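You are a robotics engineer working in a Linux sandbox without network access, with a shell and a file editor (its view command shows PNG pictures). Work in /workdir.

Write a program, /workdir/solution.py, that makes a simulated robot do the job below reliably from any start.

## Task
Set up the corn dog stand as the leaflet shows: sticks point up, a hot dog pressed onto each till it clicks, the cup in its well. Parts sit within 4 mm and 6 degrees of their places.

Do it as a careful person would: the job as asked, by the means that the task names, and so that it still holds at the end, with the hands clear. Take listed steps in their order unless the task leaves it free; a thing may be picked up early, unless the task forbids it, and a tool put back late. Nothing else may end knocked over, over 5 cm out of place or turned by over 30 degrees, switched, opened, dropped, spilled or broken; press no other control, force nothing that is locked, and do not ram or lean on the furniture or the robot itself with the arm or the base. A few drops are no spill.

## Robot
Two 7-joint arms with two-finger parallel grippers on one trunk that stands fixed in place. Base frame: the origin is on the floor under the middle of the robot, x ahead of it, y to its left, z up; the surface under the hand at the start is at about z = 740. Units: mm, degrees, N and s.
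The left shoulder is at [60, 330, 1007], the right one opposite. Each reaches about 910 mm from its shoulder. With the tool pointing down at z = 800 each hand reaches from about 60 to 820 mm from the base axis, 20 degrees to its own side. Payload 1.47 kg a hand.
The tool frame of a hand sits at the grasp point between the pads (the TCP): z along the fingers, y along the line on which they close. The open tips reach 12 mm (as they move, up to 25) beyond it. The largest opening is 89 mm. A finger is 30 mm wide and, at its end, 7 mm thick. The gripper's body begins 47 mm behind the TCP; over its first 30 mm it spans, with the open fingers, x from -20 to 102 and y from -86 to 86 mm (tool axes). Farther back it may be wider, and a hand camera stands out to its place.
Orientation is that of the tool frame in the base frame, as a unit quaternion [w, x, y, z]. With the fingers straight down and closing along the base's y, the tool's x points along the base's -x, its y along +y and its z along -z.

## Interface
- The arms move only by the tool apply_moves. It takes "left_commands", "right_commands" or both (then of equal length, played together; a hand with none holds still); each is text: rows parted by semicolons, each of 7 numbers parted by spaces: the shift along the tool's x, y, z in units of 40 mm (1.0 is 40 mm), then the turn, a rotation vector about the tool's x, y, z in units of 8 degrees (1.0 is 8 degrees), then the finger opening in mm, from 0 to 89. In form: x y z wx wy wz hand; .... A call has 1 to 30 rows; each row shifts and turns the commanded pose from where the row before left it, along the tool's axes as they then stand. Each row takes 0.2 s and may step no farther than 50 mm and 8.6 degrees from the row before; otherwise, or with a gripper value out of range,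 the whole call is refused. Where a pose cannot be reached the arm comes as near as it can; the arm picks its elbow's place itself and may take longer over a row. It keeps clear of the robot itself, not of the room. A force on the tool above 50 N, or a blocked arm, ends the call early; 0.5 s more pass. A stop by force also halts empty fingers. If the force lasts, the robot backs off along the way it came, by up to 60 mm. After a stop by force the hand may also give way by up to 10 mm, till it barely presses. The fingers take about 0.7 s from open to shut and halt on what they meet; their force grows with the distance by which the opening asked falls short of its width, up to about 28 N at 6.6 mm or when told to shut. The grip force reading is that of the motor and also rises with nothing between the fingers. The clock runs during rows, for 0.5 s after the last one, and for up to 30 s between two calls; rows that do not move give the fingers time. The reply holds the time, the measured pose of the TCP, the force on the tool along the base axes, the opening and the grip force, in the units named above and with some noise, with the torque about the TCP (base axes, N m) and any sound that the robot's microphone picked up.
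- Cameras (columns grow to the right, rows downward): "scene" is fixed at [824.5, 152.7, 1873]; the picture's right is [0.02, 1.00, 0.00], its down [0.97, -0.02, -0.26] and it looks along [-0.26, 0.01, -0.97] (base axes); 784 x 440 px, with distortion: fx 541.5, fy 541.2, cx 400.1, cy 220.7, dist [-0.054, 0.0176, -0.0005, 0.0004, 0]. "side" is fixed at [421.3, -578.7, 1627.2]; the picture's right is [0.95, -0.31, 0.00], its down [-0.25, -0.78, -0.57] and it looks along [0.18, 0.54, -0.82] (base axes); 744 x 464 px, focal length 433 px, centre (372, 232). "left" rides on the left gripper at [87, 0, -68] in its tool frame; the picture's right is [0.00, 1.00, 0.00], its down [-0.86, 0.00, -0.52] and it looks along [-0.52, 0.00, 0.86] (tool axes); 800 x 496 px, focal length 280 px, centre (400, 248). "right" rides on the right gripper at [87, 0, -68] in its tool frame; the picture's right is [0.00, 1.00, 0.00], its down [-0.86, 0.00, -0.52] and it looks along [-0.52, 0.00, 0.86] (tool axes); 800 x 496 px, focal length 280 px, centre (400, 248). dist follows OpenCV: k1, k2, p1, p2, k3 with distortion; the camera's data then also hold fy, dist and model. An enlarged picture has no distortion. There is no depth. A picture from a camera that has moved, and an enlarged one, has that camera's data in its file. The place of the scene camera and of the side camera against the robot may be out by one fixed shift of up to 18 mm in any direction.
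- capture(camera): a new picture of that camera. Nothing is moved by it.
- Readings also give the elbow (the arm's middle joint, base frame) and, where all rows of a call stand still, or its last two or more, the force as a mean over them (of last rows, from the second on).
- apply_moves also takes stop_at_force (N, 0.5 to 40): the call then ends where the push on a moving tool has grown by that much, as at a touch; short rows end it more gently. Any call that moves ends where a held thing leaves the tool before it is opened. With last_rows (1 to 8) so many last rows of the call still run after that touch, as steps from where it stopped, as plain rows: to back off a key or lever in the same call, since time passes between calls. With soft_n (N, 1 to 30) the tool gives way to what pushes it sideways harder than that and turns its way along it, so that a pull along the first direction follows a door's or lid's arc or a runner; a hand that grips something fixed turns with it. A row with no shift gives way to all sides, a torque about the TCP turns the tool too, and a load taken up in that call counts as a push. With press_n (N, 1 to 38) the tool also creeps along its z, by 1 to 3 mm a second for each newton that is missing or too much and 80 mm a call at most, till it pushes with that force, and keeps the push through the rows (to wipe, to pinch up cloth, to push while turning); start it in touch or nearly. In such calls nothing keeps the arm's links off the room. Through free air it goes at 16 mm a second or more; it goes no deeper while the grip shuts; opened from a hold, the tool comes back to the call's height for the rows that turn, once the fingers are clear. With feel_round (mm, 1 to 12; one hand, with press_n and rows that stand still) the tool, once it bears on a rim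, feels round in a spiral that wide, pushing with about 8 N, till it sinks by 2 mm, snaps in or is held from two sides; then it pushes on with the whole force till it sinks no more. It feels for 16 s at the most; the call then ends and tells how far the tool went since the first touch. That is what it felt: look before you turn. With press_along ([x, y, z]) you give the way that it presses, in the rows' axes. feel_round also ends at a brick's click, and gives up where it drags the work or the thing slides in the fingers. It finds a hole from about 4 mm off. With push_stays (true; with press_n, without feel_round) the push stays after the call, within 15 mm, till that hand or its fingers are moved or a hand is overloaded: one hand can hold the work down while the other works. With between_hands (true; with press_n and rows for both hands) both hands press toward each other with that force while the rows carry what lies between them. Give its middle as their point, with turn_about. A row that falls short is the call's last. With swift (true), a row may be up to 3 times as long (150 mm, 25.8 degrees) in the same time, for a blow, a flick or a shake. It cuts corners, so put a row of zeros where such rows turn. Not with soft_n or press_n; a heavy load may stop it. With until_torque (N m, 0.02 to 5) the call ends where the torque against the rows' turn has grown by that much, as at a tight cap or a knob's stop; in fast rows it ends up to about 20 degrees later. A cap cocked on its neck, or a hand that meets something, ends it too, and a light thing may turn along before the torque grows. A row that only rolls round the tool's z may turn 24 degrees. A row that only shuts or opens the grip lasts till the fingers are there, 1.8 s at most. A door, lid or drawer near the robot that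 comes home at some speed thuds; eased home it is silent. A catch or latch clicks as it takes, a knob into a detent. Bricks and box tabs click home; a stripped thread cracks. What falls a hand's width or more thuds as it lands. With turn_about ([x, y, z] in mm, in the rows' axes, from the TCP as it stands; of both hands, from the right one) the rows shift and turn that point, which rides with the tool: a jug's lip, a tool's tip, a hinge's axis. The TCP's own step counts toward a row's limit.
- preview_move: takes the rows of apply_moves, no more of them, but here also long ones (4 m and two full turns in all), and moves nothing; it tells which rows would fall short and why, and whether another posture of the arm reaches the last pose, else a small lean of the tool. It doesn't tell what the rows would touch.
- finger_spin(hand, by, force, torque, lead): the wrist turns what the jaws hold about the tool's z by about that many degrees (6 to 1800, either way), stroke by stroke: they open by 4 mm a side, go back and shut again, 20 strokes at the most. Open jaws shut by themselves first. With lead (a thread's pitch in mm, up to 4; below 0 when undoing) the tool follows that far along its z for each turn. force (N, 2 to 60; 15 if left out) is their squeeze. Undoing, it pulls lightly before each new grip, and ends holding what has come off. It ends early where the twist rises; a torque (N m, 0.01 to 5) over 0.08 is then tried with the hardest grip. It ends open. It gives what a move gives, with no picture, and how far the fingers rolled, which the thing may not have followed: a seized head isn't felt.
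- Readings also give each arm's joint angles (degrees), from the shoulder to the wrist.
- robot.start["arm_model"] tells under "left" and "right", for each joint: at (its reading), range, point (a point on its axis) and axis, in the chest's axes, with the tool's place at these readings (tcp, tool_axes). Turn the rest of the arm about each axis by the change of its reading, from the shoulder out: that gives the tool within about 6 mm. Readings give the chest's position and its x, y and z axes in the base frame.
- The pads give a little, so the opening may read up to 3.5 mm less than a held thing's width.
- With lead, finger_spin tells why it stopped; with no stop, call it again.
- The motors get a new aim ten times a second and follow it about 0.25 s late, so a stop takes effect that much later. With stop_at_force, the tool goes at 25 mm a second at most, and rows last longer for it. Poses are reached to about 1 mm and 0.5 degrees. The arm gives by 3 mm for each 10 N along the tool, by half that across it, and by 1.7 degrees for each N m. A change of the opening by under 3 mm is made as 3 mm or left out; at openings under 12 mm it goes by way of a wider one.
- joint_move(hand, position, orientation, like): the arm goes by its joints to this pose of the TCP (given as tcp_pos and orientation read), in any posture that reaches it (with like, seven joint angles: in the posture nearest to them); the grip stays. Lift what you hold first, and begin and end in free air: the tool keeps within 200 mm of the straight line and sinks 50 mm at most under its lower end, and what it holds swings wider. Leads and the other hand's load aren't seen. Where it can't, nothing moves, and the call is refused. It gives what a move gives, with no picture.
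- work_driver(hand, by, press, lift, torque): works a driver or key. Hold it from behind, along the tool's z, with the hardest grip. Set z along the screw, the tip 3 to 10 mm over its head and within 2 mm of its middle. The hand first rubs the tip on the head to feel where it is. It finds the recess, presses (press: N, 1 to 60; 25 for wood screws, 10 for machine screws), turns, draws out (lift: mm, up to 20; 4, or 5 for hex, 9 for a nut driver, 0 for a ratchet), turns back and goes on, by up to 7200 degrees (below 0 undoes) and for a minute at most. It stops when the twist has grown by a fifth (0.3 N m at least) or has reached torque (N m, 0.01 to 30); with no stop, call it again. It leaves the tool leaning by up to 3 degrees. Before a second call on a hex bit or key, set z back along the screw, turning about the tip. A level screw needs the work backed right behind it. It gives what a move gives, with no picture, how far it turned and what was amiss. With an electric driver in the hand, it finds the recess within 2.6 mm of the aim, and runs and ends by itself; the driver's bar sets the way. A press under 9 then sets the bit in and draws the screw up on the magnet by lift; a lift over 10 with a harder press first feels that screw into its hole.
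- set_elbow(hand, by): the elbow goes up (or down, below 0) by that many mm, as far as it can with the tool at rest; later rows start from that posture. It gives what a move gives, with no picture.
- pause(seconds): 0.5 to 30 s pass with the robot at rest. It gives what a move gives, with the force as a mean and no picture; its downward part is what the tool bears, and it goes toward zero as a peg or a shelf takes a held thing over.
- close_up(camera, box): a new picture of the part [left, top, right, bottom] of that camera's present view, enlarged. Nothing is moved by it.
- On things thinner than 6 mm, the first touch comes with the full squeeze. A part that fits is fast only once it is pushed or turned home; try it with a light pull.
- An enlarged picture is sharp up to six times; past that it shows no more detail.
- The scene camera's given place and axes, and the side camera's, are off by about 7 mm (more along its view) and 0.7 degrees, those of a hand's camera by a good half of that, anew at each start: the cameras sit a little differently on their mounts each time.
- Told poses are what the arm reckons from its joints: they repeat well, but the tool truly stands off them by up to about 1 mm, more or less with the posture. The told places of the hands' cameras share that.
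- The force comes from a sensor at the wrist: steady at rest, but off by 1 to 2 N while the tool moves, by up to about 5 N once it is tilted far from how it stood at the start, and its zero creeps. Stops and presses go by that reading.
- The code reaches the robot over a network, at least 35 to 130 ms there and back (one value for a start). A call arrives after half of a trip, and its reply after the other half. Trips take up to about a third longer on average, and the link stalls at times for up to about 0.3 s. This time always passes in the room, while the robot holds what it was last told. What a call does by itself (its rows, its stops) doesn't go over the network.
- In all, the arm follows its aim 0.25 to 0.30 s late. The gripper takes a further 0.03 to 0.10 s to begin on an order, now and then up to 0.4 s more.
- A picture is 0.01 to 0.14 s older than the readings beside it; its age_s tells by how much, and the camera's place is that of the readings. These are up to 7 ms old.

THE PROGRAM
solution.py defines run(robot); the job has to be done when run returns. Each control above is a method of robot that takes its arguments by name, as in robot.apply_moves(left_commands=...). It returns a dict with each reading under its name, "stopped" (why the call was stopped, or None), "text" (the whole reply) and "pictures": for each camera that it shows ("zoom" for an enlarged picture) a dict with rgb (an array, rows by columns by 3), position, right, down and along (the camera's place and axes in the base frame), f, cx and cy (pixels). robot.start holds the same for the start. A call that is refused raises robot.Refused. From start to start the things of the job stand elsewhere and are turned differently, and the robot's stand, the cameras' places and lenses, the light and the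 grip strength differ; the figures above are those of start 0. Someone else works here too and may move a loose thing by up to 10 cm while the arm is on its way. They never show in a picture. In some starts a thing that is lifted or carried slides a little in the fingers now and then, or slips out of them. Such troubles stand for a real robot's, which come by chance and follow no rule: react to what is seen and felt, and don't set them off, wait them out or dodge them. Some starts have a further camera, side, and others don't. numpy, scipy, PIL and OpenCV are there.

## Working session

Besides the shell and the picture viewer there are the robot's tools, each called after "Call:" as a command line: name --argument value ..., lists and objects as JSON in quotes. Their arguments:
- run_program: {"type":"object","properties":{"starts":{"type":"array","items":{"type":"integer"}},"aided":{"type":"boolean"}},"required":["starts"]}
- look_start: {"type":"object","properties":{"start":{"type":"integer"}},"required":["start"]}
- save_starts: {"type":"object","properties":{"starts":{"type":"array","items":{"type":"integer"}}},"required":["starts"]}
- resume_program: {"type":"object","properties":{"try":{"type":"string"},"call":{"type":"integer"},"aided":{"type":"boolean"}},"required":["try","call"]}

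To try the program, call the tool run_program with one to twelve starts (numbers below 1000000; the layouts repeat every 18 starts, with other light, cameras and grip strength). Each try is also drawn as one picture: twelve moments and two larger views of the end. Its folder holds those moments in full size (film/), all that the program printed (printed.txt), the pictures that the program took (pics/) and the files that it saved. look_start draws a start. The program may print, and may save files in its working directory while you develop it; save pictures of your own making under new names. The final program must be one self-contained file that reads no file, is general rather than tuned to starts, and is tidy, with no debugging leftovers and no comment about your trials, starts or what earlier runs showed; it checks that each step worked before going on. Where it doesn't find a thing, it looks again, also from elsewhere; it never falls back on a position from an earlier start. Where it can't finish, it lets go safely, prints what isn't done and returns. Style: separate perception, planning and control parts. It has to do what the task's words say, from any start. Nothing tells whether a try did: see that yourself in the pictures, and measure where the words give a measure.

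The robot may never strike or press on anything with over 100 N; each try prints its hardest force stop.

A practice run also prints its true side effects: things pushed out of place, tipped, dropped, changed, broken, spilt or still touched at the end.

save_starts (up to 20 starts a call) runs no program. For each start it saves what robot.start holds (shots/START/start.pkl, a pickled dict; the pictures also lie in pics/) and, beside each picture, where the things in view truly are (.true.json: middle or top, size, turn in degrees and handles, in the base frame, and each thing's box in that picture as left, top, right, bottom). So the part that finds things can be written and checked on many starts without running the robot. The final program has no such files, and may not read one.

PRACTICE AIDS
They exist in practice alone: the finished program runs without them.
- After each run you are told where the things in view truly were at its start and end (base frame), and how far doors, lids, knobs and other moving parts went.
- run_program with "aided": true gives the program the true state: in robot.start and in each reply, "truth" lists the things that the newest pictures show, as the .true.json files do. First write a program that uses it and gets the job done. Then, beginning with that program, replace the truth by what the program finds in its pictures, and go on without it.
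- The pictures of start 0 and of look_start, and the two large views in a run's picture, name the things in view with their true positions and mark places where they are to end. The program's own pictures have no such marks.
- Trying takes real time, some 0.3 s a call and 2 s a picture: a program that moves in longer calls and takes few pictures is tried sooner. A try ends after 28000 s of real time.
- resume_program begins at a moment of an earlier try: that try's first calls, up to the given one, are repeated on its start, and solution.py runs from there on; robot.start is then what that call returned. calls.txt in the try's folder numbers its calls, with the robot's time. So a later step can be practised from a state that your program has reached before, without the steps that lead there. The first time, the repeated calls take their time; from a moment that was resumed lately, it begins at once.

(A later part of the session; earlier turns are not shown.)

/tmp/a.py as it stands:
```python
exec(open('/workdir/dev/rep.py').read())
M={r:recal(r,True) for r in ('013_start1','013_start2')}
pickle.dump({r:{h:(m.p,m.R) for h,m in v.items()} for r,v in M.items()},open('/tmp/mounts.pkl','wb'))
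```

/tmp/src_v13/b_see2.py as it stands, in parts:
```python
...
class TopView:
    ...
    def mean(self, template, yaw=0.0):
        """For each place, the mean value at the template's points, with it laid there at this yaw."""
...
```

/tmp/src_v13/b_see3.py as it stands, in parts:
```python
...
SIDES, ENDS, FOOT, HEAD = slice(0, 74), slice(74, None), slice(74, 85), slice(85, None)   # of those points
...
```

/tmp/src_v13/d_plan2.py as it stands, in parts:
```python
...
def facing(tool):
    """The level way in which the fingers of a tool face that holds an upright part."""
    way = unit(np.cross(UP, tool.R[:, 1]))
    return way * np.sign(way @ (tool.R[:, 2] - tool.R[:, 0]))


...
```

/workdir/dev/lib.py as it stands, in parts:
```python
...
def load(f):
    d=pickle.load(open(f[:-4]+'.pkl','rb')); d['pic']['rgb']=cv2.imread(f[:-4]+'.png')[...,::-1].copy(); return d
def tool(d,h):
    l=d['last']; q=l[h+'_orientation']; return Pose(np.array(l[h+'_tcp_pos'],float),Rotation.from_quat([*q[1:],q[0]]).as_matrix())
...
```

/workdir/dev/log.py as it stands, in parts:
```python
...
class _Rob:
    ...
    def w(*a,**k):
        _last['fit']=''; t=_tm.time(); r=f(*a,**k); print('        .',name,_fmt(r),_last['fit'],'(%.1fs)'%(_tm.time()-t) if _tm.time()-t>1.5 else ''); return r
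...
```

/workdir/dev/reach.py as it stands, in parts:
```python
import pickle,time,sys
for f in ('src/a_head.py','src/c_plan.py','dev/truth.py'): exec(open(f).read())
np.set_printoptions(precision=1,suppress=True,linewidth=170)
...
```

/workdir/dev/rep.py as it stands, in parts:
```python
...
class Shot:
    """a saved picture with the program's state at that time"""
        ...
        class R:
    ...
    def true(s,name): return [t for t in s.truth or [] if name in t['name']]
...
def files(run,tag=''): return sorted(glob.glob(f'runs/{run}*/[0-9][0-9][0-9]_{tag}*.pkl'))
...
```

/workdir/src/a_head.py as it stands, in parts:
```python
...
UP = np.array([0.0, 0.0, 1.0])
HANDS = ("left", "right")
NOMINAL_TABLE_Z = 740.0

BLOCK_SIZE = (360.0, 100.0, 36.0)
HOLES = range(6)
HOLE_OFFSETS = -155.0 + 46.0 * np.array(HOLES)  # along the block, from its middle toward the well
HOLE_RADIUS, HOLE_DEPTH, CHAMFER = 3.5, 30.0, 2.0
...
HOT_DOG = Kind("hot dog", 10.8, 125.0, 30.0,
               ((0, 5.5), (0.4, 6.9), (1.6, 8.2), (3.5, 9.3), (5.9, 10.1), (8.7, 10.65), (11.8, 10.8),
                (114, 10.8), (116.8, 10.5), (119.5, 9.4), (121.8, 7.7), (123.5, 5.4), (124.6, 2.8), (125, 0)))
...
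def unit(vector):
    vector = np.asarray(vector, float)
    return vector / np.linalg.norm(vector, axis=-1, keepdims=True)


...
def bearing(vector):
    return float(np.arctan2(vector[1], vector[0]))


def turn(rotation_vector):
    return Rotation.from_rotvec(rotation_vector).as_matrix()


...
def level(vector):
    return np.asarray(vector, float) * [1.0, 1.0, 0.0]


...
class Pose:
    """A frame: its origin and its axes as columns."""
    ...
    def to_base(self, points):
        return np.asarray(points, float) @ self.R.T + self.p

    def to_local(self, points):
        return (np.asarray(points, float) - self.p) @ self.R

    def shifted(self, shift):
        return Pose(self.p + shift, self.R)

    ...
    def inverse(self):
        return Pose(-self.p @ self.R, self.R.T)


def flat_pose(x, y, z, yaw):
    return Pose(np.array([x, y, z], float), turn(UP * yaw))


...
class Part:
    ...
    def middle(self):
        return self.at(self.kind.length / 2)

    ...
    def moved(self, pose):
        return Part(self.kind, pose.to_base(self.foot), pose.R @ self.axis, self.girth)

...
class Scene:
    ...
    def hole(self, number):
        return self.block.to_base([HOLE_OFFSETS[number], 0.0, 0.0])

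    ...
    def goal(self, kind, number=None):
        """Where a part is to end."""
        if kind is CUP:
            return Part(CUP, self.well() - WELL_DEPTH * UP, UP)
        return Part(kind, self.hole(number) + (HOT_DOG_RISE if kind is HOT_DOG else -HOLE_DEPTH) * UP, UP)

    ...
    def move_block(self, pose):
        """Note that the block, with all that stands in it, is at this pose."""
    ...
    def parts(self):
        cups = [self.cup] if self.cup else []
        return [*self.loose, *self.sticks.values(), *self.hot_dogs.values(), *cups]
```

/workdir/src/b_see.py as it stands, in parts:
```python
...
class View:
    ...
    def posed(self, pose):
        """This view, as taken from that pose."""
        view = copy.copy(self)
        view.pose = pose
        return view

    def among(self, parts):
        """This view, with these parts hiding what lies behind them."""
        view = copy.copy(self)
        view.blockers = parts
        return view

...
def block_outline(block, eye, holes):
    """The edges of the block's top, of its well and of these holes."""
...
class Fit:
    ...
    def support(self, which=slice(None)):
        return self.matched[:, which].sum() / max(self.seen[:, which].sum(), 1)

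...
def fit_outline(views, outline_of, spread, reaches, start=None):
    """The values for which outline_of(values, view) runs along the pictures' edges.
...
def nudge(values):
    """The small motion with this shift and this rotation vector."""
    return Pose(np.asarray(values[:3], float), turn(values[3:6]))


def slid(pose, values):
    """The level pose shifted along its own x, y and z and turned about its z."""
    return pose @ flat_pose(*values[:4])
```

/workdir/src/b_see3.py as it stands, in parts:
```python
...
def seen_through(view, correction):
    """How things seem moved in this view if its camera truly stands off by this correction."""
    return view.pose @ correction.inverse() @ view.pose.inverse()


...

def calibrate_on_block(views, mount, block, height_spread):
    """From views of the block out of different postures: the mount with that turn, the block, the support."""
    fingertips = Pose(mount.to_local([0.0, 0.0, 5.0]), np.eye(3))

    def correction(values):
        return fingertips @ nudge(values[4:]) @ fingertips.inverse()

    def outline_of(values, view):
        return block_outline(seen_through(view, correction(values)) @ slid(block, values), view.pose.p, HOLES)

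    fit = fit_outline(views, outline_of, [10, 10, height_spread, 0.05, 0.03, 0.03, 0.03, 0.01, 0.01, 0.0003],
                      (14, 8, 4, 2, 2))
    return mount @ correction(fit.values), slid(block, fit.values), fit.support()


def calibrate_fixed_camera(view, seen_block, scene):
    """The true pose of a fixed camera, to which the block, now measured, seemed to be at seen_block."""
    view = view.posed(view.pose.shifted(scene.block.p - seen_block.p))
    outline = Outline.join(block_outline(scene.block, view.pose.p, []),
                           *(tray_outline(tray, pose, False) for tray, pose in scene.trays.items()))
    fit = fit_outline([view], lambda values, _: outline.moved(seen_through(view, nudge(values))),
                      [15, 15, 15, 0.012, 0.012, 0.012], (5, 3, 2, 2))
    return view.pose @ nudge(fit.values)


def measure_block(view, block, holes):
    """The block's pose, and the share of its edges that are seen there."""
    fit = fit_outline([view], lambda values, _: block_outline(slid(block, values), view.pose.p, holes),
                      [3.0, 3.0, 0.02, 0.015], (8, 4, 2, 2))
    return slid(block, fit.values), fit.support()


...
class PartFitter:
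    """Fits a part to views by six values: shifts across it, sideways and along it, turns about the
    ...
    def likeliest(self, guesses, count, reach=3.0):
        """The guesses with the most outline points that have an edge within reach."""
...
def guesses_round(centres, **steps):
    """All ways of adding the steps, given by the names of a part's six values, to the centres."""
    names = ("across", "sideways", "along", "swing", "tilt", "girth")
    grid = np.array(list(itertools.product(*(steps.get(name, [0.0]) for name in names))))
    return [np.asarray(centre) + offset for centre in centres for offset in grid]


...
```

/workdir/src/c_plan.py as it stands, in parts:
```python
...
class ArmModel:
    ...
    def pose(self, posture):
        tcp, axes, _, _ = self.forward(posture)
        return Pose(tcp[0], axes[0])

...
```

```bash
cd /workdir && python - <<'E'
s=open('src/b_see3.py').read()
a=s.index('def calibrate_on_block'); b=s.index('def calibrate_fixed_camera')
s=s[:a]+'''def calibrate_on_block(views, mount, block, height_spread):
    """From views of the block out of different postures: the mount with that turn, the block, the support."""
    fingertips = Pose(mount.to_local([0.0, 0.0, 5.0]), np.eye(3))

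    def correction(values):
        return fingertips @ nudge([0.0, 0.0, 0.0, *values[4:6], 0.0]) @ fingertips.inverse()

    def outline_of(values, view):
        seen = slid(block, values).shifted(values[6:].reshape(-1, 3)[views.index(view)])
        return block_outline(seen_through(view, correction(values)) @ seen, view.pose.p, HOLES)

    spread = [10, 10, height_spread, 0.05, 0.01, 0.01] + [ARM_ERROR] * 3 * len(views)
    fit = fit_outline(views, outline_of, spread, (14, 8, 4, 2, 2))
    return mount @ correction(fit.values), slid(block, fit.values), fit.support()


'''+s[b:]
s=s.replace('''def measure_block(view, block, holes):
    """The block's pose, and the share of its edges that are seen there."""
    fit = fit_outline([view], lambda values, _: block_outline(slid(block, values), view.pose.p, holes),
                      [3.0, 3.0, 0.02, 0.015], (8, 4, 2, 2))''','''def measure_block(view, block, holes):
    """The block's pose, as reckoned by the arm that looks, and the share of its edges that are seen there."""
    fit = fit_outline([view], lambda values, _: block_outline(slid(block, values), view.pose.p, holes),
                      [3.0, 3.0, ARM_ERROR, 0.015], (8, 4, 2, 2))''')
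open('src/b_see3.py','w').write(s)
s=open('src/a_head.py').read()
s=s.replace('''NOMINAL_TABLE_Z = 740.0
''','''NOMINAL_TABLE_Z = 740.0
ARM_ERROR = 0.8       # how far a hand may truly stand off its reading, along each axis
''')
open('src/a_head.py','w').write(s)
E
OMP_NUM_THREADS=1 python /tmp/a.py
cat >> dev/rep.py <<'E'
def mounts_of(run): return {h:Pose(*v) for h,v in pickle.load(open('/tmp/mounts.pkl','rb'))[run].items()}
E
cat > /tmp/c.py <<'E'
exec(open('/workdir/dev/rep.py').read())
for run in ('013_start1','013_start2'):
    M=mounts_of(run)
    for f in files(run):
        if not any(t in f for t in ('bring_above','leave_up','inspect','examine_block')) or int(f.split('/')[-1][:3])>150: continue
        s=Shot(run,f,M); sc=s.scene; t=s.true('block')
        if not t: continue
        v=s.view.among(sc.parts()+[l.moved(s.arms.pose(h)) for h,l in s.loads.items()]); B=Pose(level(sc.block.p)+776*UP,sc.block.R)
        holes=set(HOLES)-set(sc.sticks); out=f.split('/')[-1][:14]+' '+s.camera[0]
        for sp in ([3,3,.02,.015,1e-5,1e-5],[3,3,.8,.015,1e-5,1e-5],[3,3,.8,.015,.003,.003]):
            P=lambda x:B@Pose(x[:3],turn([x[4],x[5],x[3]]))
            fit=fit_outline([v],lambda x,_:block_outline(P(x),v.pose.p,holes),sp,(8,4,2,2)); b=P(fit.values)
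            out+=' | %s %5.2f %.2f'%(b.p-t[0]['centre']-18*UP,np.degrees(bearing(b.R[:,0])),fit.support())
        print(out,np.round(fit.values[4:]*57.3,2).tolist())
E
OMP_NUM_THREADS=1 python /tmp/c.py | awk 'NR%2==0'
```

```text
013_start1 left 0.99 1.00 [-2.2  1.  -3.4] [-0.41, 0.22, -0.19] [0.1 0.5 0.4]
013_start1 left 0.99 1.00 [-2.2  0.9 -3.4] [-0.43, 0.21, -0.19] [0.1 0.5 0. ]
013_start1 right 0.98 0.99 [ 5.  -0.6  9.6] [0.54, 0.3, 0.31] [-0.2  0.6  2.3]
013_start1 right 0.98 0.99 [ 4.9 -0.7  9.7] [0.48, 0.34, 0.31] [0.1 0.5 0. ]
013_start2 left 0.98 0.99 [-2.7  2.3 -4.3] [0.1, -0.07, -0.15] [-0.9  0.7 -0.5]
013_start2 left 0.98 0.99 [-2.7  2.3 -4.3] [0.12, -0.07, -0.15] [-0.9  0.7 -0. ]
013_start2 right 0.97 1.00 [-0.4 -1.8  1.5] [-0.29, -0.39, 0.16] [ 0.  -0.2  0.4]
013_start2 right 0.97 1.00 [-0.4 -1.8  1.5] [-0.3, -0.4, 0.16] [ 0.  -0.2  0. ]
036_bring_abov l | [ 3.  -1.1  0. ] -73.47 0.76 | [0.8 0.6 1.3] -72.95 0.95 | [0.9 0.6 1.2] -72.99 0.93 [0.06, -0.05]
042_bring_abov l | [ 3.2 -2.2  0. ] -73.44 0.65 | [ 0.9 -0.2  1.4] -73.00 0.93 | [ 1.  -0.2  1.3] -72.98 0.94 [0.11, 0.01]
050_bring_abov l | [ 0.6 -0.3  0. ] -72.98 0.97 | [ 0.5 -0.1  0.2] -72.99 0.97 | [ 0.5 -0.1  0.2] -72.99 0.97 [0.01, 0.0]
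058_bring_abov l | [-0.2 -0.4  0. ] -73.06 0.98 | [-0.2 -0.4 -0. ] -73.06 0.98 | [-0.2 -0.2 -0. ] -72.98 0.98 [0.04, 0.12]
063_leave_upri r | [4.  1.8 0. ] -72.96 0.98 | [3.3 1.4 0.5] -72.95 0.96 | [3.3 1.4 0.5] -72.92 0.96 [0.02, 0.02]
068_leave_upri r | [3.6 2.4 0. ] -72.96 0.90 | [3.6 2.4 0. ] -72.96 0.90 | [ 3.6  2.4 -0. ] -72.92 0.90 [0.0, 0.03]
073_leave_upri r | [3.7 2.6 0. ] -72.89 0.98 | [3.6 2.4 0.1] -72.88 0.98 | [3.7 2.2 0.1] -72.81 0.98 [0.01, 0.05]
079_bring_abov r | [ 2.6 -0.5 -0. ] -72.77 1.00 | [ 2.7 -0.6 -0.1] -72.77 1.00 | [ 2.8 -0.6 -0.1] -72.77 1.00 [-0.0, 0.0]
082_bring_abov r | [ 3.1 -1.7 -0. ] -72.86 1.00 | [ 3.1 -1.7 -0. ] -72.86 1.00 | [ 3.1 -1.7 -0. ] -72.86 1.00 [-0.0, -0.01]
091_bring_abov r | [ 4.8 -1.9  0. ] -72.86 1.00 | [ 4.6 -1.8  0.1] -72.86 1.00 | [ 4.6 -1.7  0.1] -72.87 1.00 [0.0, -0.02]
094_bring_abov r | [ 4.6  0.1 -0. ] -72.68 0.33 | [ 4.6  0.1 -0. ] -72.68 0.33 | [ 4.6  0.1 -0. ] -72.68 0.33 [-0.0, 0.0]
104_bring_abov r | [ 3.1 -0.8  0. ] -72.91 0.98 | [ 3.  -0.7  0.1] -72.91 0.98 | [ 2.9 -0.5  0.1] -72.93 0.98 [0.02, -0.04]
110_bring_abov r | [ 3.7 -0.4  0. ] -72.69 0.00 | [ 3.7 -0.4  0. ] -72.69 0.00 | [ 3.7 -0.4  0. ] -72.69 0.00 [0.0, 0.0]
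115_bring_abov r | [ 5.1 -0.4 -0. ] -72.48 1.00 | [ 5.1 -0.4 -0. ] -72.48 1.00 | [ 5.1 -0.4 -0. ] -72.48 1.00 [-0.0, 0.0]
120_bring_abov r | [-0.9  1.2 -0. ] -72.70 0.79 | [-0.8  0.7  1.7] -72.67 0.94 | [-0.8  0.7  1.7] -72.67 0.94 [0.01, 0.0]
124_inspect_st r | [0.2 0.4 0. ] -73.00 0.89 | [-0.3  0.7  0.7] -73.00 0.98 | [-0.4  0.7  1. ] -72.98 0.98 [0.16, 0.04]
128_leave_upri r | [2.  1.7 0. ] -72.94 0.97 | [2.  1.7 0. ] -72.94 0.97 | [2.  1.7 0. ] -72.93 0.97 [-0.0, 0.01]
136_leave_upri r | [ 2.5  4.3 -0. ] -72.95 0.96 | [ 2.6  4.3 -0. ] -72.95 0.96 | [ 2.6  4.2 -0. ] -72.93 0.96 [-0.0, 0.02]
144_leave_upri r | [ 4.5 -0.4  0. ] -72.77 0.98 | [ 4.  -0.1  0.3] -72.77 0.98 | [ 4.  -0.   0.2] -72.81 0.98 [-0.0, -0.03]
150_inspect_st r | [0.4 1.5 0. ] -72.94 0.87 | [0.2 1.2 0.8] -72.95 0.97 | [0.2 1.2 0.8] -72.95 0.97 [0.06, -0.0]
037_bring_abov l | [-0.9  2.3 -0. ]  1.06 0.82 | [-0.2  0.7 -1.1]  1.07 0.95 | [-0.1  0.7 -1. ]  1.04 0.95 [0.05, 0.02]
040_bring_abov l | [-0.7 -0.2  0. ]  1.29 0.95 | [-0.9 -0.   0.2]  1.29 0.97 | [-0.8 -0.1  0.2]  1.24 0.96 [-0.03, 0.05]
048_bring_abov l | [-1.7 -0.1 -0. ]  1.16 0.97 | [-1.2 -0.4 -0.4]  1.25 0.99 | [-1.2 -0.3 -0.3]  1.22 0.99 [0.04, 0.03]
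060_bring_abov l | [-0.5  0.7 -0. ]  1.31 0.98 | [-0.5  0.5 -0.3]  1.33 0.98 | [-0.5  0.5 -0.2]  1.30 0.98 [-0.0, 0.03]
063_bring_abov l | [-0.3  0.6 -0. ]  1.07 0.97 | [-0.3  0.4 -0.4]  1.10 0.98 | [-0.3  0.4 -0.3]  1.10 0.98 [0.03, -0.01]
069_bring_abov l | [-0.5  0.7 -0. ]  1.14 0.99 | [-0.4  0.3 -0.5]  1.15 0.99 | [-0.4  0.4 -0.4]  1.11 0.99 [0.01, 0.05]
075_examine_bl r | [-0.1  0.1  0. ]  1.20 1.00 | [-0.1  0.1  0.4]  1.20 1.00 | [-0.1  0.1  0.4]  1.20 1.00 [-0.01, -0.02]
083_bring_abov r | [ 1.9 -0.3  0. ]  1.20 1.00 | [ 1.8 -0.4  0.1]  1.20 1.00 | [ 1.7 -0.4  0.1]  1.16 1.00 [0.01, -0.04]
099_bring_abov r | [ 1.4 -1.1  0. ]  1.10 1.00 | [ 1.4 -1.1  0. ]  1.10 1.00 | [ 1.3 -1.1 -0. ]  1.08 1.00 [-0.0, -0.03]
104_bring_abov r | [-0.6  0.   0. ]  0.68 0.94 | [-0.9  0.1  0.2]  0.68 0.94 | [-0.9  0.1  0.2]  0.68 0.94 [-0.03, -0.02]
109_bring_abov r | [2.1 0.2 0. ]  0.79 1.00 | [2.1 0.2 0. ]  0.79 1.00 | [2.  0.1 0. ]  0.79 1.00 [0.0, -0.02]
114_bring_abov r | [-0.7 -1.1  0. ]  1.09 0.96 | [-1.2 -0.9  0.3]  1.01 0.98 | [-1.3 -0.9  0.3]  1.01 0.98 [-0.01, -0.02]
119_bring_abov r | [-1.4  0.2 -0. ]  1.03 0.97 | [-0.6  0.1 -0.5]  1.09 0.97 | [-0.1  0.1 -0.5]  1.05 0.97 [-0.02, 0.1]
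124_bring_abov r | [-2.  0. -0.]  1.16 0.99 | [-1.2 -0.1 -0.4]  1.20 1.00 | [-0.3 -0.1 -0.4]  1.14 0.99 [-0.04, 0.15]
132_bring_abov r | [-2.  -0.4 -0. ]  1.14 1.00 | [-1.9 -0.4 -0.1]  1.15 1.00 | [-1.6 -0.4 -0.1]  1.12 1.00 [-0.01, 0.05]
137_bring_abov r | [ 0.1 -0.4  0. ]  1.24 0.98 | [ 0.2 -0.5  0.2]  1.24 0.98 | [ 0.2 -0.5  0.2]  1.23 0.98 [0.0, -0.01]
140_inspect_st r | [ 0.6 -0.3  0. ]  1.37 1.00 | [ 0.6 -0.5  0.5]  1.37 1.00 | [ 0.6 -0.5  0.5]  1.37 1.00 [0.05, -0.0]
147_leave_upri r | [ 1.6 -0.1 -0. ]  1.31 1.00 | [ 0.6  0.6 -0.5]  1.31 0.95 | [ 0.6  0.3 -0.3]  1.23 0.95 [0.0, -0.06]
```

```bash
cd /workdir && cat > /tmp/c.py <<'E'
exec(open('/workdir/dev/rep.py').read())
TB={'013_start1':flat_pose(724.4,30.3,776,np.radians(-72.95)),'013_start2':flat_pose(530.7,-84.9,776,np.radians(1.17))}
def ms(views,part,block,sp):
    top = block.p[2]
    fitter = PartFitter(views, part, top - HOLE_DEPTH / 2 - part.foot[2], level(views[0].pose.R[:, 2]), top + 1)
    leans = np.linspace(-0.045, 0.045, 7)
    starts = fitter.likeliest(guesses_round([np.zeros(6)], swing=leans, tilt=leans), 3)
    return fitter.fit(sp, (4, 3, 2, 2), starts)
for run in TB:
    M=mounts_of(run); E=[]; I=[]; pend=[]
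    for f in files(run):
        if not any(t in f for t in ('confirm','inspect')): continue
        s=Shot(run,f,M); sc=s.scene
        H=[t for t in s.true('hot dog') if t['centre'][2]>850]
        if not H or s.camera!='right': continue
        v=s.view.among(sc.parts()); B=Pose(level(sc.block.p)+776*UP,sc.block.R)
        B,sup=measure_block(v,B,[]); sc.move_block(B)
        def err(views,n,sp):
            g=sc.goal(HOT_DOG,n); th=TB[run].to_base([HOLE_OFFSETS[n],0,119]); t=min(H,key=lambda t:np.linalg.norm(t['centre']-th))
            if np.linalg.norm(t['centre']-th)>10: return None
            cl=[w.among([p for k,p in sc.hot_dogs.items() if k!=n]+[p for k,p in sc.sticks.items() if k!=n]+[sc.cup]) for w in views]
            p,fit=ms(cl,g,B,sp); e=(p.middle-g.middle)-(t['centre']-th); d=unit(level(views[0].pose.R[:,2]))
            return [e@d,e@np.cross(UP,d),p.middle[2]-g.middle[2],p.girth,fit.support(SIDES),fit.support(ENDS),sup]
        if 'confirm' in f:
            n=min(HOLES,key=lambda n:np.linalg.norm(np.cross(sc.hole(n)-s.tool.p,facing(s.tool))[2:]))
            r=[err([s.view],n,sp) for sp in ([.5,.5,1,.025,.025,.03],[.3,.3,.3,.025,.025,.03],[.3,.3,.3,.025,.025,.003])]
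            if r[0]: E.append(r)
        else:
            pend.append((s.view,B))
            if len(pend)==2:
                vs=[w.posed(B@b.inverse()@w.pose) for w,b in pend]; pend=[]
                I+=[[err(vs,n,sp) for sp in ([.5,.5,1,.025,.025,.03],[.3,.3,.3,.025,.025,.03])] for n in HOLES]
    np.set_printoptions(precision=2)
    for A in (np.array(E),np.array(I)):
        print(run,len(A)); print(A.mean(0)); print(A.std(0)); print('worst',np.abs(A).max(0)[:,:2].ravel(),A.min(0)[0,4:])
E
OMP_NUM_THREADS=1 python /tmp/c.py
```

```text
Traceback (most recent call last):
  File "/tmp/c.py", line 26, in <module>
    r=[err([s.view],n,sp) for sp in ([.5,.5,1,.025,.025,.03],[.3,.3,.3,.025,.025,.03],[.3,.3,.3,.025,.025,.003])]
       ~~~^^^^^^^^^^^^^^^
  File "/tmp/c.py", line 22, in err
    p,fit=ms(cl,g,B,sp); e=(p.middle-g.middle)-(t['centre']-th); d=unit(level(views[0].pose.R[:,2]))
          ~~^^^^^^^^^^^
  File "/tmp/c.py", line 7, in ms
    starts = fitter.likeliest(guesses_round([np.zeros(6)], swing=leans, tilt=leans), 3)
  File "src/b_see3.py", line 113, in likeliest
    return sorted(guesses, key=evidence, reverse=True)[:count]
           ~~~~~~^^^^^^^^^^^^^^^^^^^^^^^^^^^^^^^^^^^^^
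  File "src/b_see3.py", line 108, in evidence
    pixels, normals, seen = in_picture(view, self.outline_at(values, view))
                            ~~~~~~~~~~^^^^^^^^^^^^^^^^^^^^^^^^^^^^^^^^^^^^^
  File "src/b_see.py", line 192, in in_picture
    return pixels, unit(planes[:, :2] + 1e-9), outline.shown & view.sees(outline.points)
                                                               ~~~~~~~~~^^^^^^^^^^^^^^^^
  File "src/b_see.py", line 36, in sees
    seen &= ~part.hides(self.pose.p, points)
             ^^^^^^^^^^
AttributeError: 'NoneType' object has no attribute 'hides'
```

```bash
cd /workdir && ls && wc -l src/*.py dev/*.py && cat build.sh && cat src/a_head.py src/b_see.py
```

```text
build.sh
dev
pics
runs
shots
solution.py
src
start0
summ.py
   266 src/a_head.py
   264 src/b_see.py
   156 src/b_see2.py
   208 src/b_see3.py
   194 src/c_plan.py
   336 src/d_plan2.py
   107 src/e_control.py
   305 src/f_job.py
   322 src/g_job2.py
    71 dev/aided1.py
     2 dev/all.py
    61 dev/base.py
    15 dev/grid.py
    34 dev/kin.py
    57 dev/lib.py
    71 dev/log.py
    27 dev/mkresume.py
    10 dev/mont.py
    24 dev/p1.py
    20 dev/p2.py
    32 dev/p3.py
    27 dev/p4.py
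    28 dev/p4x.py
    19 dev/p5.py
    92 dev/p6.py
    31 dev/p7.py
    18 dev/plantest.py
    32 dev/reach.py
    70 dev/rep.py
     9 dev/t1.py
    13 dev/t2.py
    26 dev/t3.py
    13 dev/t4.py
    24 dev/t5.py
    11 dev/t6.py
    13 dev/t7.py
    23 dev/truth.py
    27 dev/x1.py
  3058 total
#!/bin/sh
cd /workdir; cat src/*.py > solution.py; for f in "$@"; do cat $f >> solution.py; done; python -c "import ast;ast.parse(open('solution.py').read())"; wc -l solution.py
"""Set up the corn dog stand: six sticks into the block, a hot dog onto each, the cup into its well.

Units are mm, N and radians unless a name says otherwise; places are in the robot's base frame.
The file has five parts: geometry, perception, planning, control and the job itself.
"""
import copy
import itertools
from dataclasses import dataclass, field

import cv2
import numpy as np
from scipy import ndimage
from scipy.optimize import least_squares
from scipy.spatial.transform import Rotation

# ======================================================================================
# Geometry: the parts' dimensions and small helpers
# ======================================================================================

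UP = np.array([0.0, 0.0, 1.0])
HANDS = ("left", "right")
NOMINAL_TABLE_Z = 740.0
ARM_ERROR = 0.8       # how far a hand may truly stand off its reading, along each axis

BLOCK_SIZE = (360.0, 100.0, 36.0)
HOLES = range(6)
HOLE_OFFSETS = -155.0 + 46.0 * np.array(HOLES)  # along the block, from its middle toward the well
HOLE_RADIUS, HOLE_DEPTH, CHAMFER = 3.5, 30.0, 2.0
HOT_DOG_RISE = 56.5                           # of a hot dog's foot over the block, once it has clicked
WELL_OFFSET, WELL_RADIUS, WELL_DEPTH = 137.0, 29.6, 24.0


@dataclass(frozen=True)
class Kind:
    """A kind of round part."""
    name: str
    radius: float
    length: float
    opening: float        # finger opening for taking it and for letting it go
    profile: tuple        # (distance from the foot, radius) along its outside

    def radius_at(self, distances):
        return np.interp(distances, *np.array(self.profile).T)


STICK = Kind("stick", 2.9, 150.0, 20.0, ((0, 2.6), (0.6, 2.9), (138, 2.9), (150, 0.8)))
HOT_DOG = Kind("hot dog", 10.8, 125.0, 30.0,
               ((0, 5.5), (0.4, 6.9), (1.6, 8.2), (3.5, 9.3), (5.9, 10.1), (8.7, 10.65), (11.8, 10.8),
                (114, 10.8), (116.8, 10.5), (119.5, 9.4), (121.8, 7.7), (123.5, 5.4), (124.6, 2.8), (125, 0)))
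CUP = Kind("cup", 29.0, 130.0, 67.0, ((0, 29), (130, 29)))
CUP_MOUTH = 27.5                              # its inner radius


@dataclass(frozen=True)
class Tray:
    """A plate with two notched rails across which six parts lie."""
    length: float
    width: float
    plate: float          # thickness of the plate
    rail_offset: float    # from the middle line to the middle of a rail
    rail_floor: float     # height of the rails
    rail_top: float       # height of the pegs on them
    part_height: float    # height of the axis of a part in its notches


STICK_REST = Tray(260.0, 110.0, 6.0, 42.0, 18.0, 22.0, 21.0)
RIBBED_BOARD = Tray(270.0, 140.0, 6.0, 38.0, 9.5, 21.0, 20.3)
TRAY_OF = {STICK: STICK_REST, HOT_DOG: RIBBED_BOARD}
RAIL_WIDTH = 10.0
NOTCH_OFFSETS = 43.0 * (np.arange(6) - 2.5)
LEAFLET_WIDTH, LEAFLET_DEPTH, LEAFLET_HEIGHT = 430.0, 160.0, 267.0
LEAFLET_SLANT = np.hypot(LEAFLET_DEPTH, LEAFLET_HEIGHT)


def finger_reach(opening):
    """How far the fingertips stand beyond the TCP at the most; the fingers swing on links."""
    return np.sqrt(50.0 ** 2 - ((opening - 21.0) / 2) ** 2) - 25.0


def unit(vector):
    vector = np.asarray(vector, float)
    return vector / np.linalg.norm(vector, axis=-1, keepdims=True)


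def heading(angle):
    return np.array([np.cos(angle), np.sin(angle), 0.0])


def bearing(vector):
    return float(np.arctan2(vector[1], vector[0]))


def turn(rotation_vector):
    return Rotation.from_rotvec(rotation_vector).as_matrix()


def axes_from(z_axis, x_hint):
    """The rotation matrix with this z axis and its x axis nearest to the hint."""
    z = unit(z_axis)
    x = unit(np.asarray(x_hint, float) - z * np.dot(x_hint, z))
    return np.column_stack([x, np.cross(z, x), z])


def angle_between(a, b):
    return float(np.arccos(np.clip(np.dot(unit(a), unit(b)), -1.0, 1.0)))


def turn_between(axes, other):
    return float(np.arccos(np.clip((np.trace(axes.T @ other) - 1) / 2, -1.0, 1.0)))


def level(vector):
    return np.asarray(vector, float) * [1.0, 1.0, 0.0]


@dataclass(frozen=True, eq=False)
class Pose:
    """A frame: its origin and its axes as columns."""
    p: np.ndarray
    R: np.ndarray

    def to_base(self, points):
        return np.asarray(points, float) @ self.R.T + self.p

    def to_local(self, points):
        return (np.asarray(points, float) - self.p) @ self.R

    def shifted(self, shift):
        return Pose(self.p + shift, self.R)

    def __matmul__(self, other):
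        return Pose(self.to_base(other.p), self.R @ other.R)

    def inverse(self):
        return Pose(-self.p @ self.R, self.R.T)


def flat_pose(x, y, z, yaw):
    return Pose(np.array([x, y, z], float), turn(UP * yaw))


def lies_within(pose, size, point):
    return bool((np.abs(pose.to_local(point)[:2]) < np.array(size) / 2).all())


def leaflet_face(leaflet):
    """The middle of the leaflet's face: z up its slope, x toward its back."""
    slope = np.array([LEAFLET_DEPTH, 0.0, LEAFLET_HEIGHT])
    return leaflet @ Pose(slope / 2, axes_from(slope, [1, 0, 0]))


@dataclass(frozen=True, eq=False)
class Part:
    """A round part: its foot (the end that goes down) and the axis from there to its head."""
    kind: Kind
    foot: np.ndarray
    axis: np.ndarray
    girth: float = 1.0    # how thick it looks, against its kind; a squeezed hot dog is slimmer

    def at(self, distance):
        return self.foot + np.multiply.outer(distance, self.axis)

    @property
    def middle(self):
        return self.at(self.kind.length / 2)

    @property
    def head(self):
        return self.at(self.kind.length)

    def moved(self, pose):
        return Part(self.kind, pose.to_base(self.foot), pose.R @ self.axis, self.girth)

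    def reversed(self):
        return Part(self.kind, self.head, -self.axis, self.girth)

    def motion_to(self, other):
        """The least motion that lays this part onto the other."""
        axes = Rotation.align_vectors([other.axis], [self.axis])[0].as_matrix()
        return Pose(other.middle - axes @ self.middle, axes)

    def distance_to(self, other):
        return float(max(np.linalg.norm(self.foot - other.foot), np.linalg.norm(self.head - other.head)))

    def hides(self, eye, points, margin=0.7):
        """Which of the points lie behind the part, seen from the eye."""
        start, rays = eye - self.foot, points - eye
        height, climbs = start @ self.axis, rays @ self.axis + 1e-9
        start, rays = start - height * self.axis, rays - np.outer(climbs, self.axis)
        a, b = (rays ** 2).sum(1) + 1e-9, rays @ start
        root = np.sqrt(np.maximum(b ** 2 - a * (start @ start - (self.kind.radius + margin) ** 2), 0.0))
        ends = (np.array([[-margin], [self.kind.length + margin]]) - height) / climbs
        return (np.maximum((-b - root) / a, ends.min(0)).clip(0.0)
                < np.minimum((-b + root) / a, ends.max(0)).clip(None, 1.0))


@dataclass
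class Scene:
    """What is known of the table."""
    table_z: float = NOMINAL_TABLE_Z
    block: Pose = None                             # middle of the top face, x toward the well
    trays: dict = field(default_factory=dict)      # Tray -> Pose on the table, x along the rails
    leaflet: Pose = None                           # middle of its front foot, x toward its back
    cup: Part = None
    loose: list = field(default_factory=list)      # sticks and hot dogs that lie about
    sticks: dict = field(default_factory=dict)     # hole number -> the stick that stands in it
    hot_dogs: dict = field(default_factory=dict)   # hole number -> the hot dog on that stick
    doubt: float = 0.0                             # how far off all of these places may be

    def hole(self, number):
        return self.block.to_base([HOLE_OFFSETS[number], 0.0, 0.0])

    def well(self):
        return self.block.to_base([WELL_OFFSET, 0.0, 0.0])

    def goal(self, kind, number=None):
        """Where a part is to end."""
        if kind is CUP:
            return Part(CUP, self.well() - WELL_DEPTH * UP, UP)
        return Part(kind, self.hole(number) + (HOT_DOG_RISE if kind is HOT_DOG else -HOLE_DEPTH) * UP, UP)

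    def on_block(self, point):
        return lies_within(self.block, BLOCK_SIZE[:2], point)

    def tray_under(self, point):
        for tray, pose in self.trays.items():
            if lies_within(pose, (tray.length, tray.width), point):
                return tray
        return None

    def resting_height(self, kind, point):
        """How high the axis of a stick or hot dog is likely to be that lies at this place."""
        tray = self.tray_under(point)
        if tray is TRAY_OF[kind]:
            return self.table_z + tray.part_height
        return self.table_z + kind.radius + (tray.rail_top if tray else BLOCK_SIZE[2] * self.on_block(point))

    def in_notch(self, rod):
        tray = TRAY_OF[rod.kind]
        ends = self.trays[tray].to_local([rod.foot, rod.head])
        return abs(ends[:, 1].mean()) < 30.0 and np.abs(ends[:, :1] - NOTCH_OFFSETS).max(0).min() < 7.0

    def cup_is_in(self):
        return self.cup is not None and self.on_block(self.cup.foot)

    def move_block(self, pose):
        """Note that the block, with all that stands in it, is at this pose."""
        if self.block:
            motion = pose @ self.block.inverse()
            self.cup = self.cup.moved(motion) if self.cup_is_in() else self.cup
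            for parts in (self.sticks, self.hot_dogs):
                parts.update({number: part.moved(motion) for number, part in parts.items()})
        self.block = pose

    def move_tray(self, tray, pose):
        """Note that the tray, with all that lies on it, is at this pose."""
        if tray in self.trays:
            motion = pose @ self.trays[tray].inverse()
            self.loose = [part.moved(motion) if self.tray_under(part.middle) is tray else part
                          for part in self.loose]
        self.trays[tray] = pose

    def parts(self):
        cups = [self.cup] if self.cup else []
        return [*self.loose, *self.sticks.values(), *self.hot_dogs.values(), *cups]


# ======================================================================================
# Perception: pictures, outlines fitted to their edges, and the search for things
# ======================================================================================

def told_pose(picture):
    """Where the camera is said to be: axes right, down, along."""
    axes = np.column_stack([picture["right"], picture["down"], picture["along"]])
    return Pose(np.array(picture["position"], float), Rotation.from_matrix(axes).as_matrix())


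class View:
    """A picture with the pinhole camera that took it."""

    def __init__(self, picture, pose):
        self.pose = pose
        self.focal = np.array([picture["f"], picture.get("fy", picture["f"])], float)
        self.centre = np.array([picture["cx"], picture["cy"]], float) - 0.5
        rgb = np.ascontiguousarray(picture["rgb"])
        if np.any(picture.get("dist", 0)):
            lens = np.diag([*self.focal, 1.0])
            lens[:2, 2] = self.centre
            rgb = cv2.undistort(rgb, lens, np.array(picture["dist"], float))
        self.rgb = rgb.astype(np.float32)
        self.open = np.zeros(rgb.shape[:2], np.float32)     # 1 where nothing of the robot is in the way
        self.open[3:-3, 3:-3] = 1.0
        self.blockers = ()

    def project(self, points):
        local = self.pose.to_local(points)
        return self.centre + self.focal * local[..., :2] / np.maximum(local[..., 2:], 1e-3)

    def sees(self, points):
        seen = sample(self.open, self.project(points)) > 0.99
        for part in self.blockers:
            seen &= ~part.hides(self.pose.p, points)
        return seen

    def posed(self, pose):
        """This view, as taken from that pose."""
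        view = copy.copy(self)
        view.pose = pose
        return view

    def among(self, parts):
        """This view, with these parts hiding what lies behind them."""
        view = copy.copy(self)
        view.blockers = parts
        return view

    def without(self, *solids):
        """This view with what lies behind these solids, each given by points round it, left out."""
        view = copy.copy(self)
        view.open = self.open.copy()
        for points in solids:
            if self.pose.to_local(points)[:, 2].min() > 2.0:
                hull = cv2.convexHull(np.rint(self.project(points).clip(-1e4, 1e4)).astype(np.int32))
                cv2.fillConvexPoly(view.open, hull, 0.0)
        return view


def ball_solids(centres, radii):
    directions = unit([d for d in itertools.product((-1, 0, 1), repeat=3) if any(d)])
    return centres[:, None] + 1.04 * radii[:, None, None] * directions


def part_solid(part, margin):
    ring = (part.kind.radius + margin) * circle(12) @ axes_from(part.axis, [0.6, 0.8, 0.1])[:, :2].T
    return np.vstack([part.at(-margin) + ring, part.at(part.kind.length + margin) + ring])


def box_solid(pose, size):
    return pose.to_base(np.array(list(itertools.product((-0.5, 0.5), repeat=3))) * size)


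def leaflet_solid(leaflet, margin):
    return box_solid(leaflet_face(leaflet), [1.0, LEAFLET_WIDTH + 2 * margin, LEAFLET_SLANT + 2 * margin])


def sample(image, pixels):
    """Bilinear values of an image at pixels of any shape; 0 outside it."""
    flat = np.asarray(pixels, np.float32).reshape(-1, 2).clip(-1e4, 1e4)
    count = len(flat)
    grid = np.resize(flat, (count // 4096 + 1, min(count + 1, 4096), 2))
    values = cv2.remap(image, grid, None, cv2.INTER_LINEAR)
    return values.reshape(-1, *image.shape[2:])[:count].reshape(np.shape(pixels)[:-1] + image.shape[2:])


def circle(count):
    angles = np.linspace(0.0, 2 * np.pi, count, endpoint=False)
    return np.column_stack([np.cos(angles), np.sin(angles)])


# ---- outlines: what the edges of a thing look like from an eye ------------------------

@dataclass
class Outline:
    """Points on visible edges, the edges' directions there, and which of the points show."""
    points: np.ndarray
    tangents: np.ndarray
    shown: np.ndarray

    @staticmethod
    def join(*outlines):
        return Outline(np.vstack([o.points for o in outlines]), np.vstack([o.tangents for o in outlines]),
                       np.concatenate([o.shown for o in outlines]))

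    def moved(self, pose):
        return Outline(pose.to_base(self.points), self.tangents @ pose.R.T, self.shown)


def straight_edges(corners, spacing):
    edges = []
    for start, end in zip(corners, corners[1:]):
        points = np.linspace(start, end, int(np.linalg.norm(end - start) / spacing))[1:-1]
        edges.append(Outline(points, np.tile(unit(end - start), (len(points), 1)), np.ones(len(points), bool)))
    return Outline.join(*edges)


def rectangle_outline(length, width, z):
    corners = np.array([[1, 1, 0], [-1, 1, 0], [-1, -1, 0], [1, -1, 0], [1, 1, 0]])
    return straight_edges(corners * [length / 2, width / 2, 0] + z * UP, 5.0)


def finger_outline(opening):
    """The silhouette of the open fingertips for the hand's own camera, in the tool frame."""
    corners = np.array([[-14.5, 0, -28], [-14.5, 0, -1.5], [14.5, 0, -1.4], [14.5, 7.8, -1.2], [14.5, 7.8, -16]])
    corners += [0.0, opening / 2, finger_reach(opening)]
    return Outline.join(*(straight_edges(corners * [1, side, 1], 1.3) for side in (1, -1)))


def ring_outline(centre, radius, count):
    spokes = np.column_stack([circle(count), np.zeros(count)])
    return Outline(centre + radius * spokes, np.cross(UP, spokes), np.ones(count, bool))


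def block_outline(block, eye, holes):
    """The edges of the block's top, of its well and of these holes."""
    eye = block.to_local(eye)
    edges = [rectangle_outline(*BLOCK_SIZE[:2], 0.0)]
    for offset, radius, count in [(WELL_OFFSET, WELL_RADIUS, 36), *((HOLE_OFFSETS[n], HOLE_RADIUS, 12) for n in holes)]:
        mouth = np.array([offset, 0.0, 0.0])
        throat = ring_outline(mouth - CHAMFER * UP, radius, count)
        exits = throat.points + (eye - throat.points) * CHAMFER / (eye[2] + CHAMFER)
        throat.shown = np.linalg.norm(exits - mouth, axis=1) < radius + CHAMFER - 0.3
        edges.append(throat)
    return Outline.join(*edges).moved(block)


def tray_outline(tray, pose, with_rails):
    """The edges of the tray's plate, and those of its rails."""
    rail = rectangle_outline(tray.length, RAIL_WIDTH, tray.rail_floor)
    rails = [rail.moved(flat_pose(0.0, way * tray.rail_offset, 0.0, 0.0)) for way in (1, -1) if with_rails]
    return Outline.join(rectangle_outline(tray.length, tray.width, tray.plate), *rails).moved(pose)


def side_outline(part, eye, distances):
    """Both sides of a part, at these distances from its foot."""
    offset = eye - part.foot
    toward = offset - part.axis * (offset @ part.axis)
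    cosine = min(part.kind.radius / np.linalg.norm(toward), 1.0)
    toward, side = cosine * unit(toward), np.sqrt(1 - cosine ** 2) * unit(np.cross(part.axis, toward))
    radii = part.girth * part.kind.radius_at(distances)[:, None]
    points = np.vstack([part.at(distances) + radii * (toward + way * side) for way in (1, -1)])
    return Outline(points, np.tile(part.axis, (len(points), 1)), np.ones(len(points), bool))


def end_outline(part, eye, way, count=11):
    """The silhouette round the part's foot (way -1) or head (way 1)."""
    ray = unit((part.head if way > 0 else part.foot) - eye)
    side = unit(np.cross(part.axis, ray))
    angles = np.linspace(-1.15, 1.15, count)[:, None]
    normals = way * np.cos(angles) * np.cross(ray, side) + np.sin(angles) * side
    along = normals @ part.axis
    spokes = normals - along[:, None] * part.axis
    across = np.maximum(np.linalg.norm(spokes, axis=1), 1e-6)
    distances, radii = (np.array(part.kind.profile) * [1.0, part.girth]).T
    outermost = np.argmax(np.outer(along, distances) + np.outer(across, radii), 1)
    points = part.at(distances[outermost]) + spokes * (radii[outermost] / across)[:, None]
    return Outline(points, np.cross(normals, ray), np.ones(count, bool))


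# ---- fitting an outline to the edges in pictures --------------------------------------

EDGE_CONTRAST = 2.0        # grey levels per pixel that count as an edge


def in_picture(view, outline):
    """The outline's pixels, its normals there, and which of its points can be seen."""
    pixels = view.project(outline.points)
    planes = np.cross(outline.tangents, outline.points - view.pose.p) @ view.pose.R
    return pixels, unit(planes[:, :2] + 1e-9), outline.shown & view.sees(outline.points)


def nearest_edges(view, pixels, normals, reach):
    """Along each normal, how far off the best edge within reach lies, and its contrast."""
    offsets = np.arange(-reach - 2.5, reach + 2.6, 0.5)
    lines = pixels[:, None] + offsets[:, None] * normals[:, None]
    beside = (normals[:, ::-1] * [1, -1])[:, None]
    colours = sum(sample(view.rgb, lines + step * beside) for step in (-1.0, 0.0, 1.0)) / 3
    slope = 2 * np.sqrt((ndimage.gaussian_filter1d(colours, 1.6, 1, order=1) ** 2).mean(2))
    before, here, after = slope[:, 4:-6], slope[:, 5:-5], slope[:, 6:-4]
    offsets = offsets[5:-5]
    merit = here * np.exp(-(offsets / reach) ** 2) * ((here > before) & (here >= after))
    best = np.arange(len(pixels)), merit.argmax(1)
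    bend = np.minimum(before - 2 * here + after, -1e-6)[best]
    offset = offsets[best[1]] + np.clip(0.25 * (before - after)[best] / bend, -0.25, 0.25)
    return offset, here[best] * (merit[best] > 0)


@dataclass
class Fit:
    values: np.ndarray
    seen: np.ndarray        # for each view and each point of the outline: could it be seen
    matched: np.ndarray     # and does an edge run through it

    def support(self, which=slice(None)):
        return self.matched[:, which].sum() / max(self.seen[:, which].sum(), 1)

    def merit(self):
        return 2 * self.matched.sum() - self.seen.sum()


def fit_outline(views, outline_of, spread, reaches, start=None):
    """The values for which outline_of(values, view) runs along the pictures' edges.

    The values are expected to be 0 give or take spread; edges are sought within each reach (pixels)
    in turn.
    """
    spread = np.asarray(spread, float)
    values = np.zeros(len(spread)) if start is None else np.array(start, float)

    def pixels_at(trial):
        return np.vstack([view.project(outline_of(trial, view).points) for view in views])

    for reach in reaches:
        found = []
        for view in views:
            pixels, normals, seen = in_picture(view, outline_of(values, view))
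            found.append((pixels, normals, seen, *nearest_edges(view, pixels, normals, reach)))
        pixels, normals, seen, offsets, contrast = (np.concatenate(column) for column in zip(*found))
        steps = np.diag(spread * 1e-3)
        slopes = np.column_stack([((pixels_at(values + step) - pixels) * normals).sum(1) for step in steps]) * 1e3
        trust = seen * np.clip(contrast / EDGE_CONTRAST - 0.5, 0.0, 1.0)
        change, misfit = np.zeros(len(spread)), offsets
        for tolerance in np.geomspace(reach, max(0.5, reach / 6), 6):
            weights = trust / (1 + (misfit / tolerance) ** 2) ** 2
            normal = slopes.T @ (weights[:, None] * slopes) + np.eye(len(spread))
            change = np.linalg.solve(normal, slopes.T @ (weights * offsets) - values / spread)
            misfit = offsets - slopes @ change
        values = values + change * spread
    slack = 1.0 if len(views) == 1 else 1.5      # views from different postures agree a little less
    matched = seen & (contrast > EDGE_CONTRAST) & (np.abs(misfit) < slack)
    return Fit(values, seen.reshape(len(views), -1), matched.reshape(len(views), -1))


def nudge(values):
    """The small motion with this shift and this rotation vector."""
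    return Pose(np.asarray(values[:3], float), turn(values[3:6]))


def slid(pose, values):
    """The level pose shifted along its own x, y and z and turned about its z."""
    return pose @ flat_pose(*values[:4])
```

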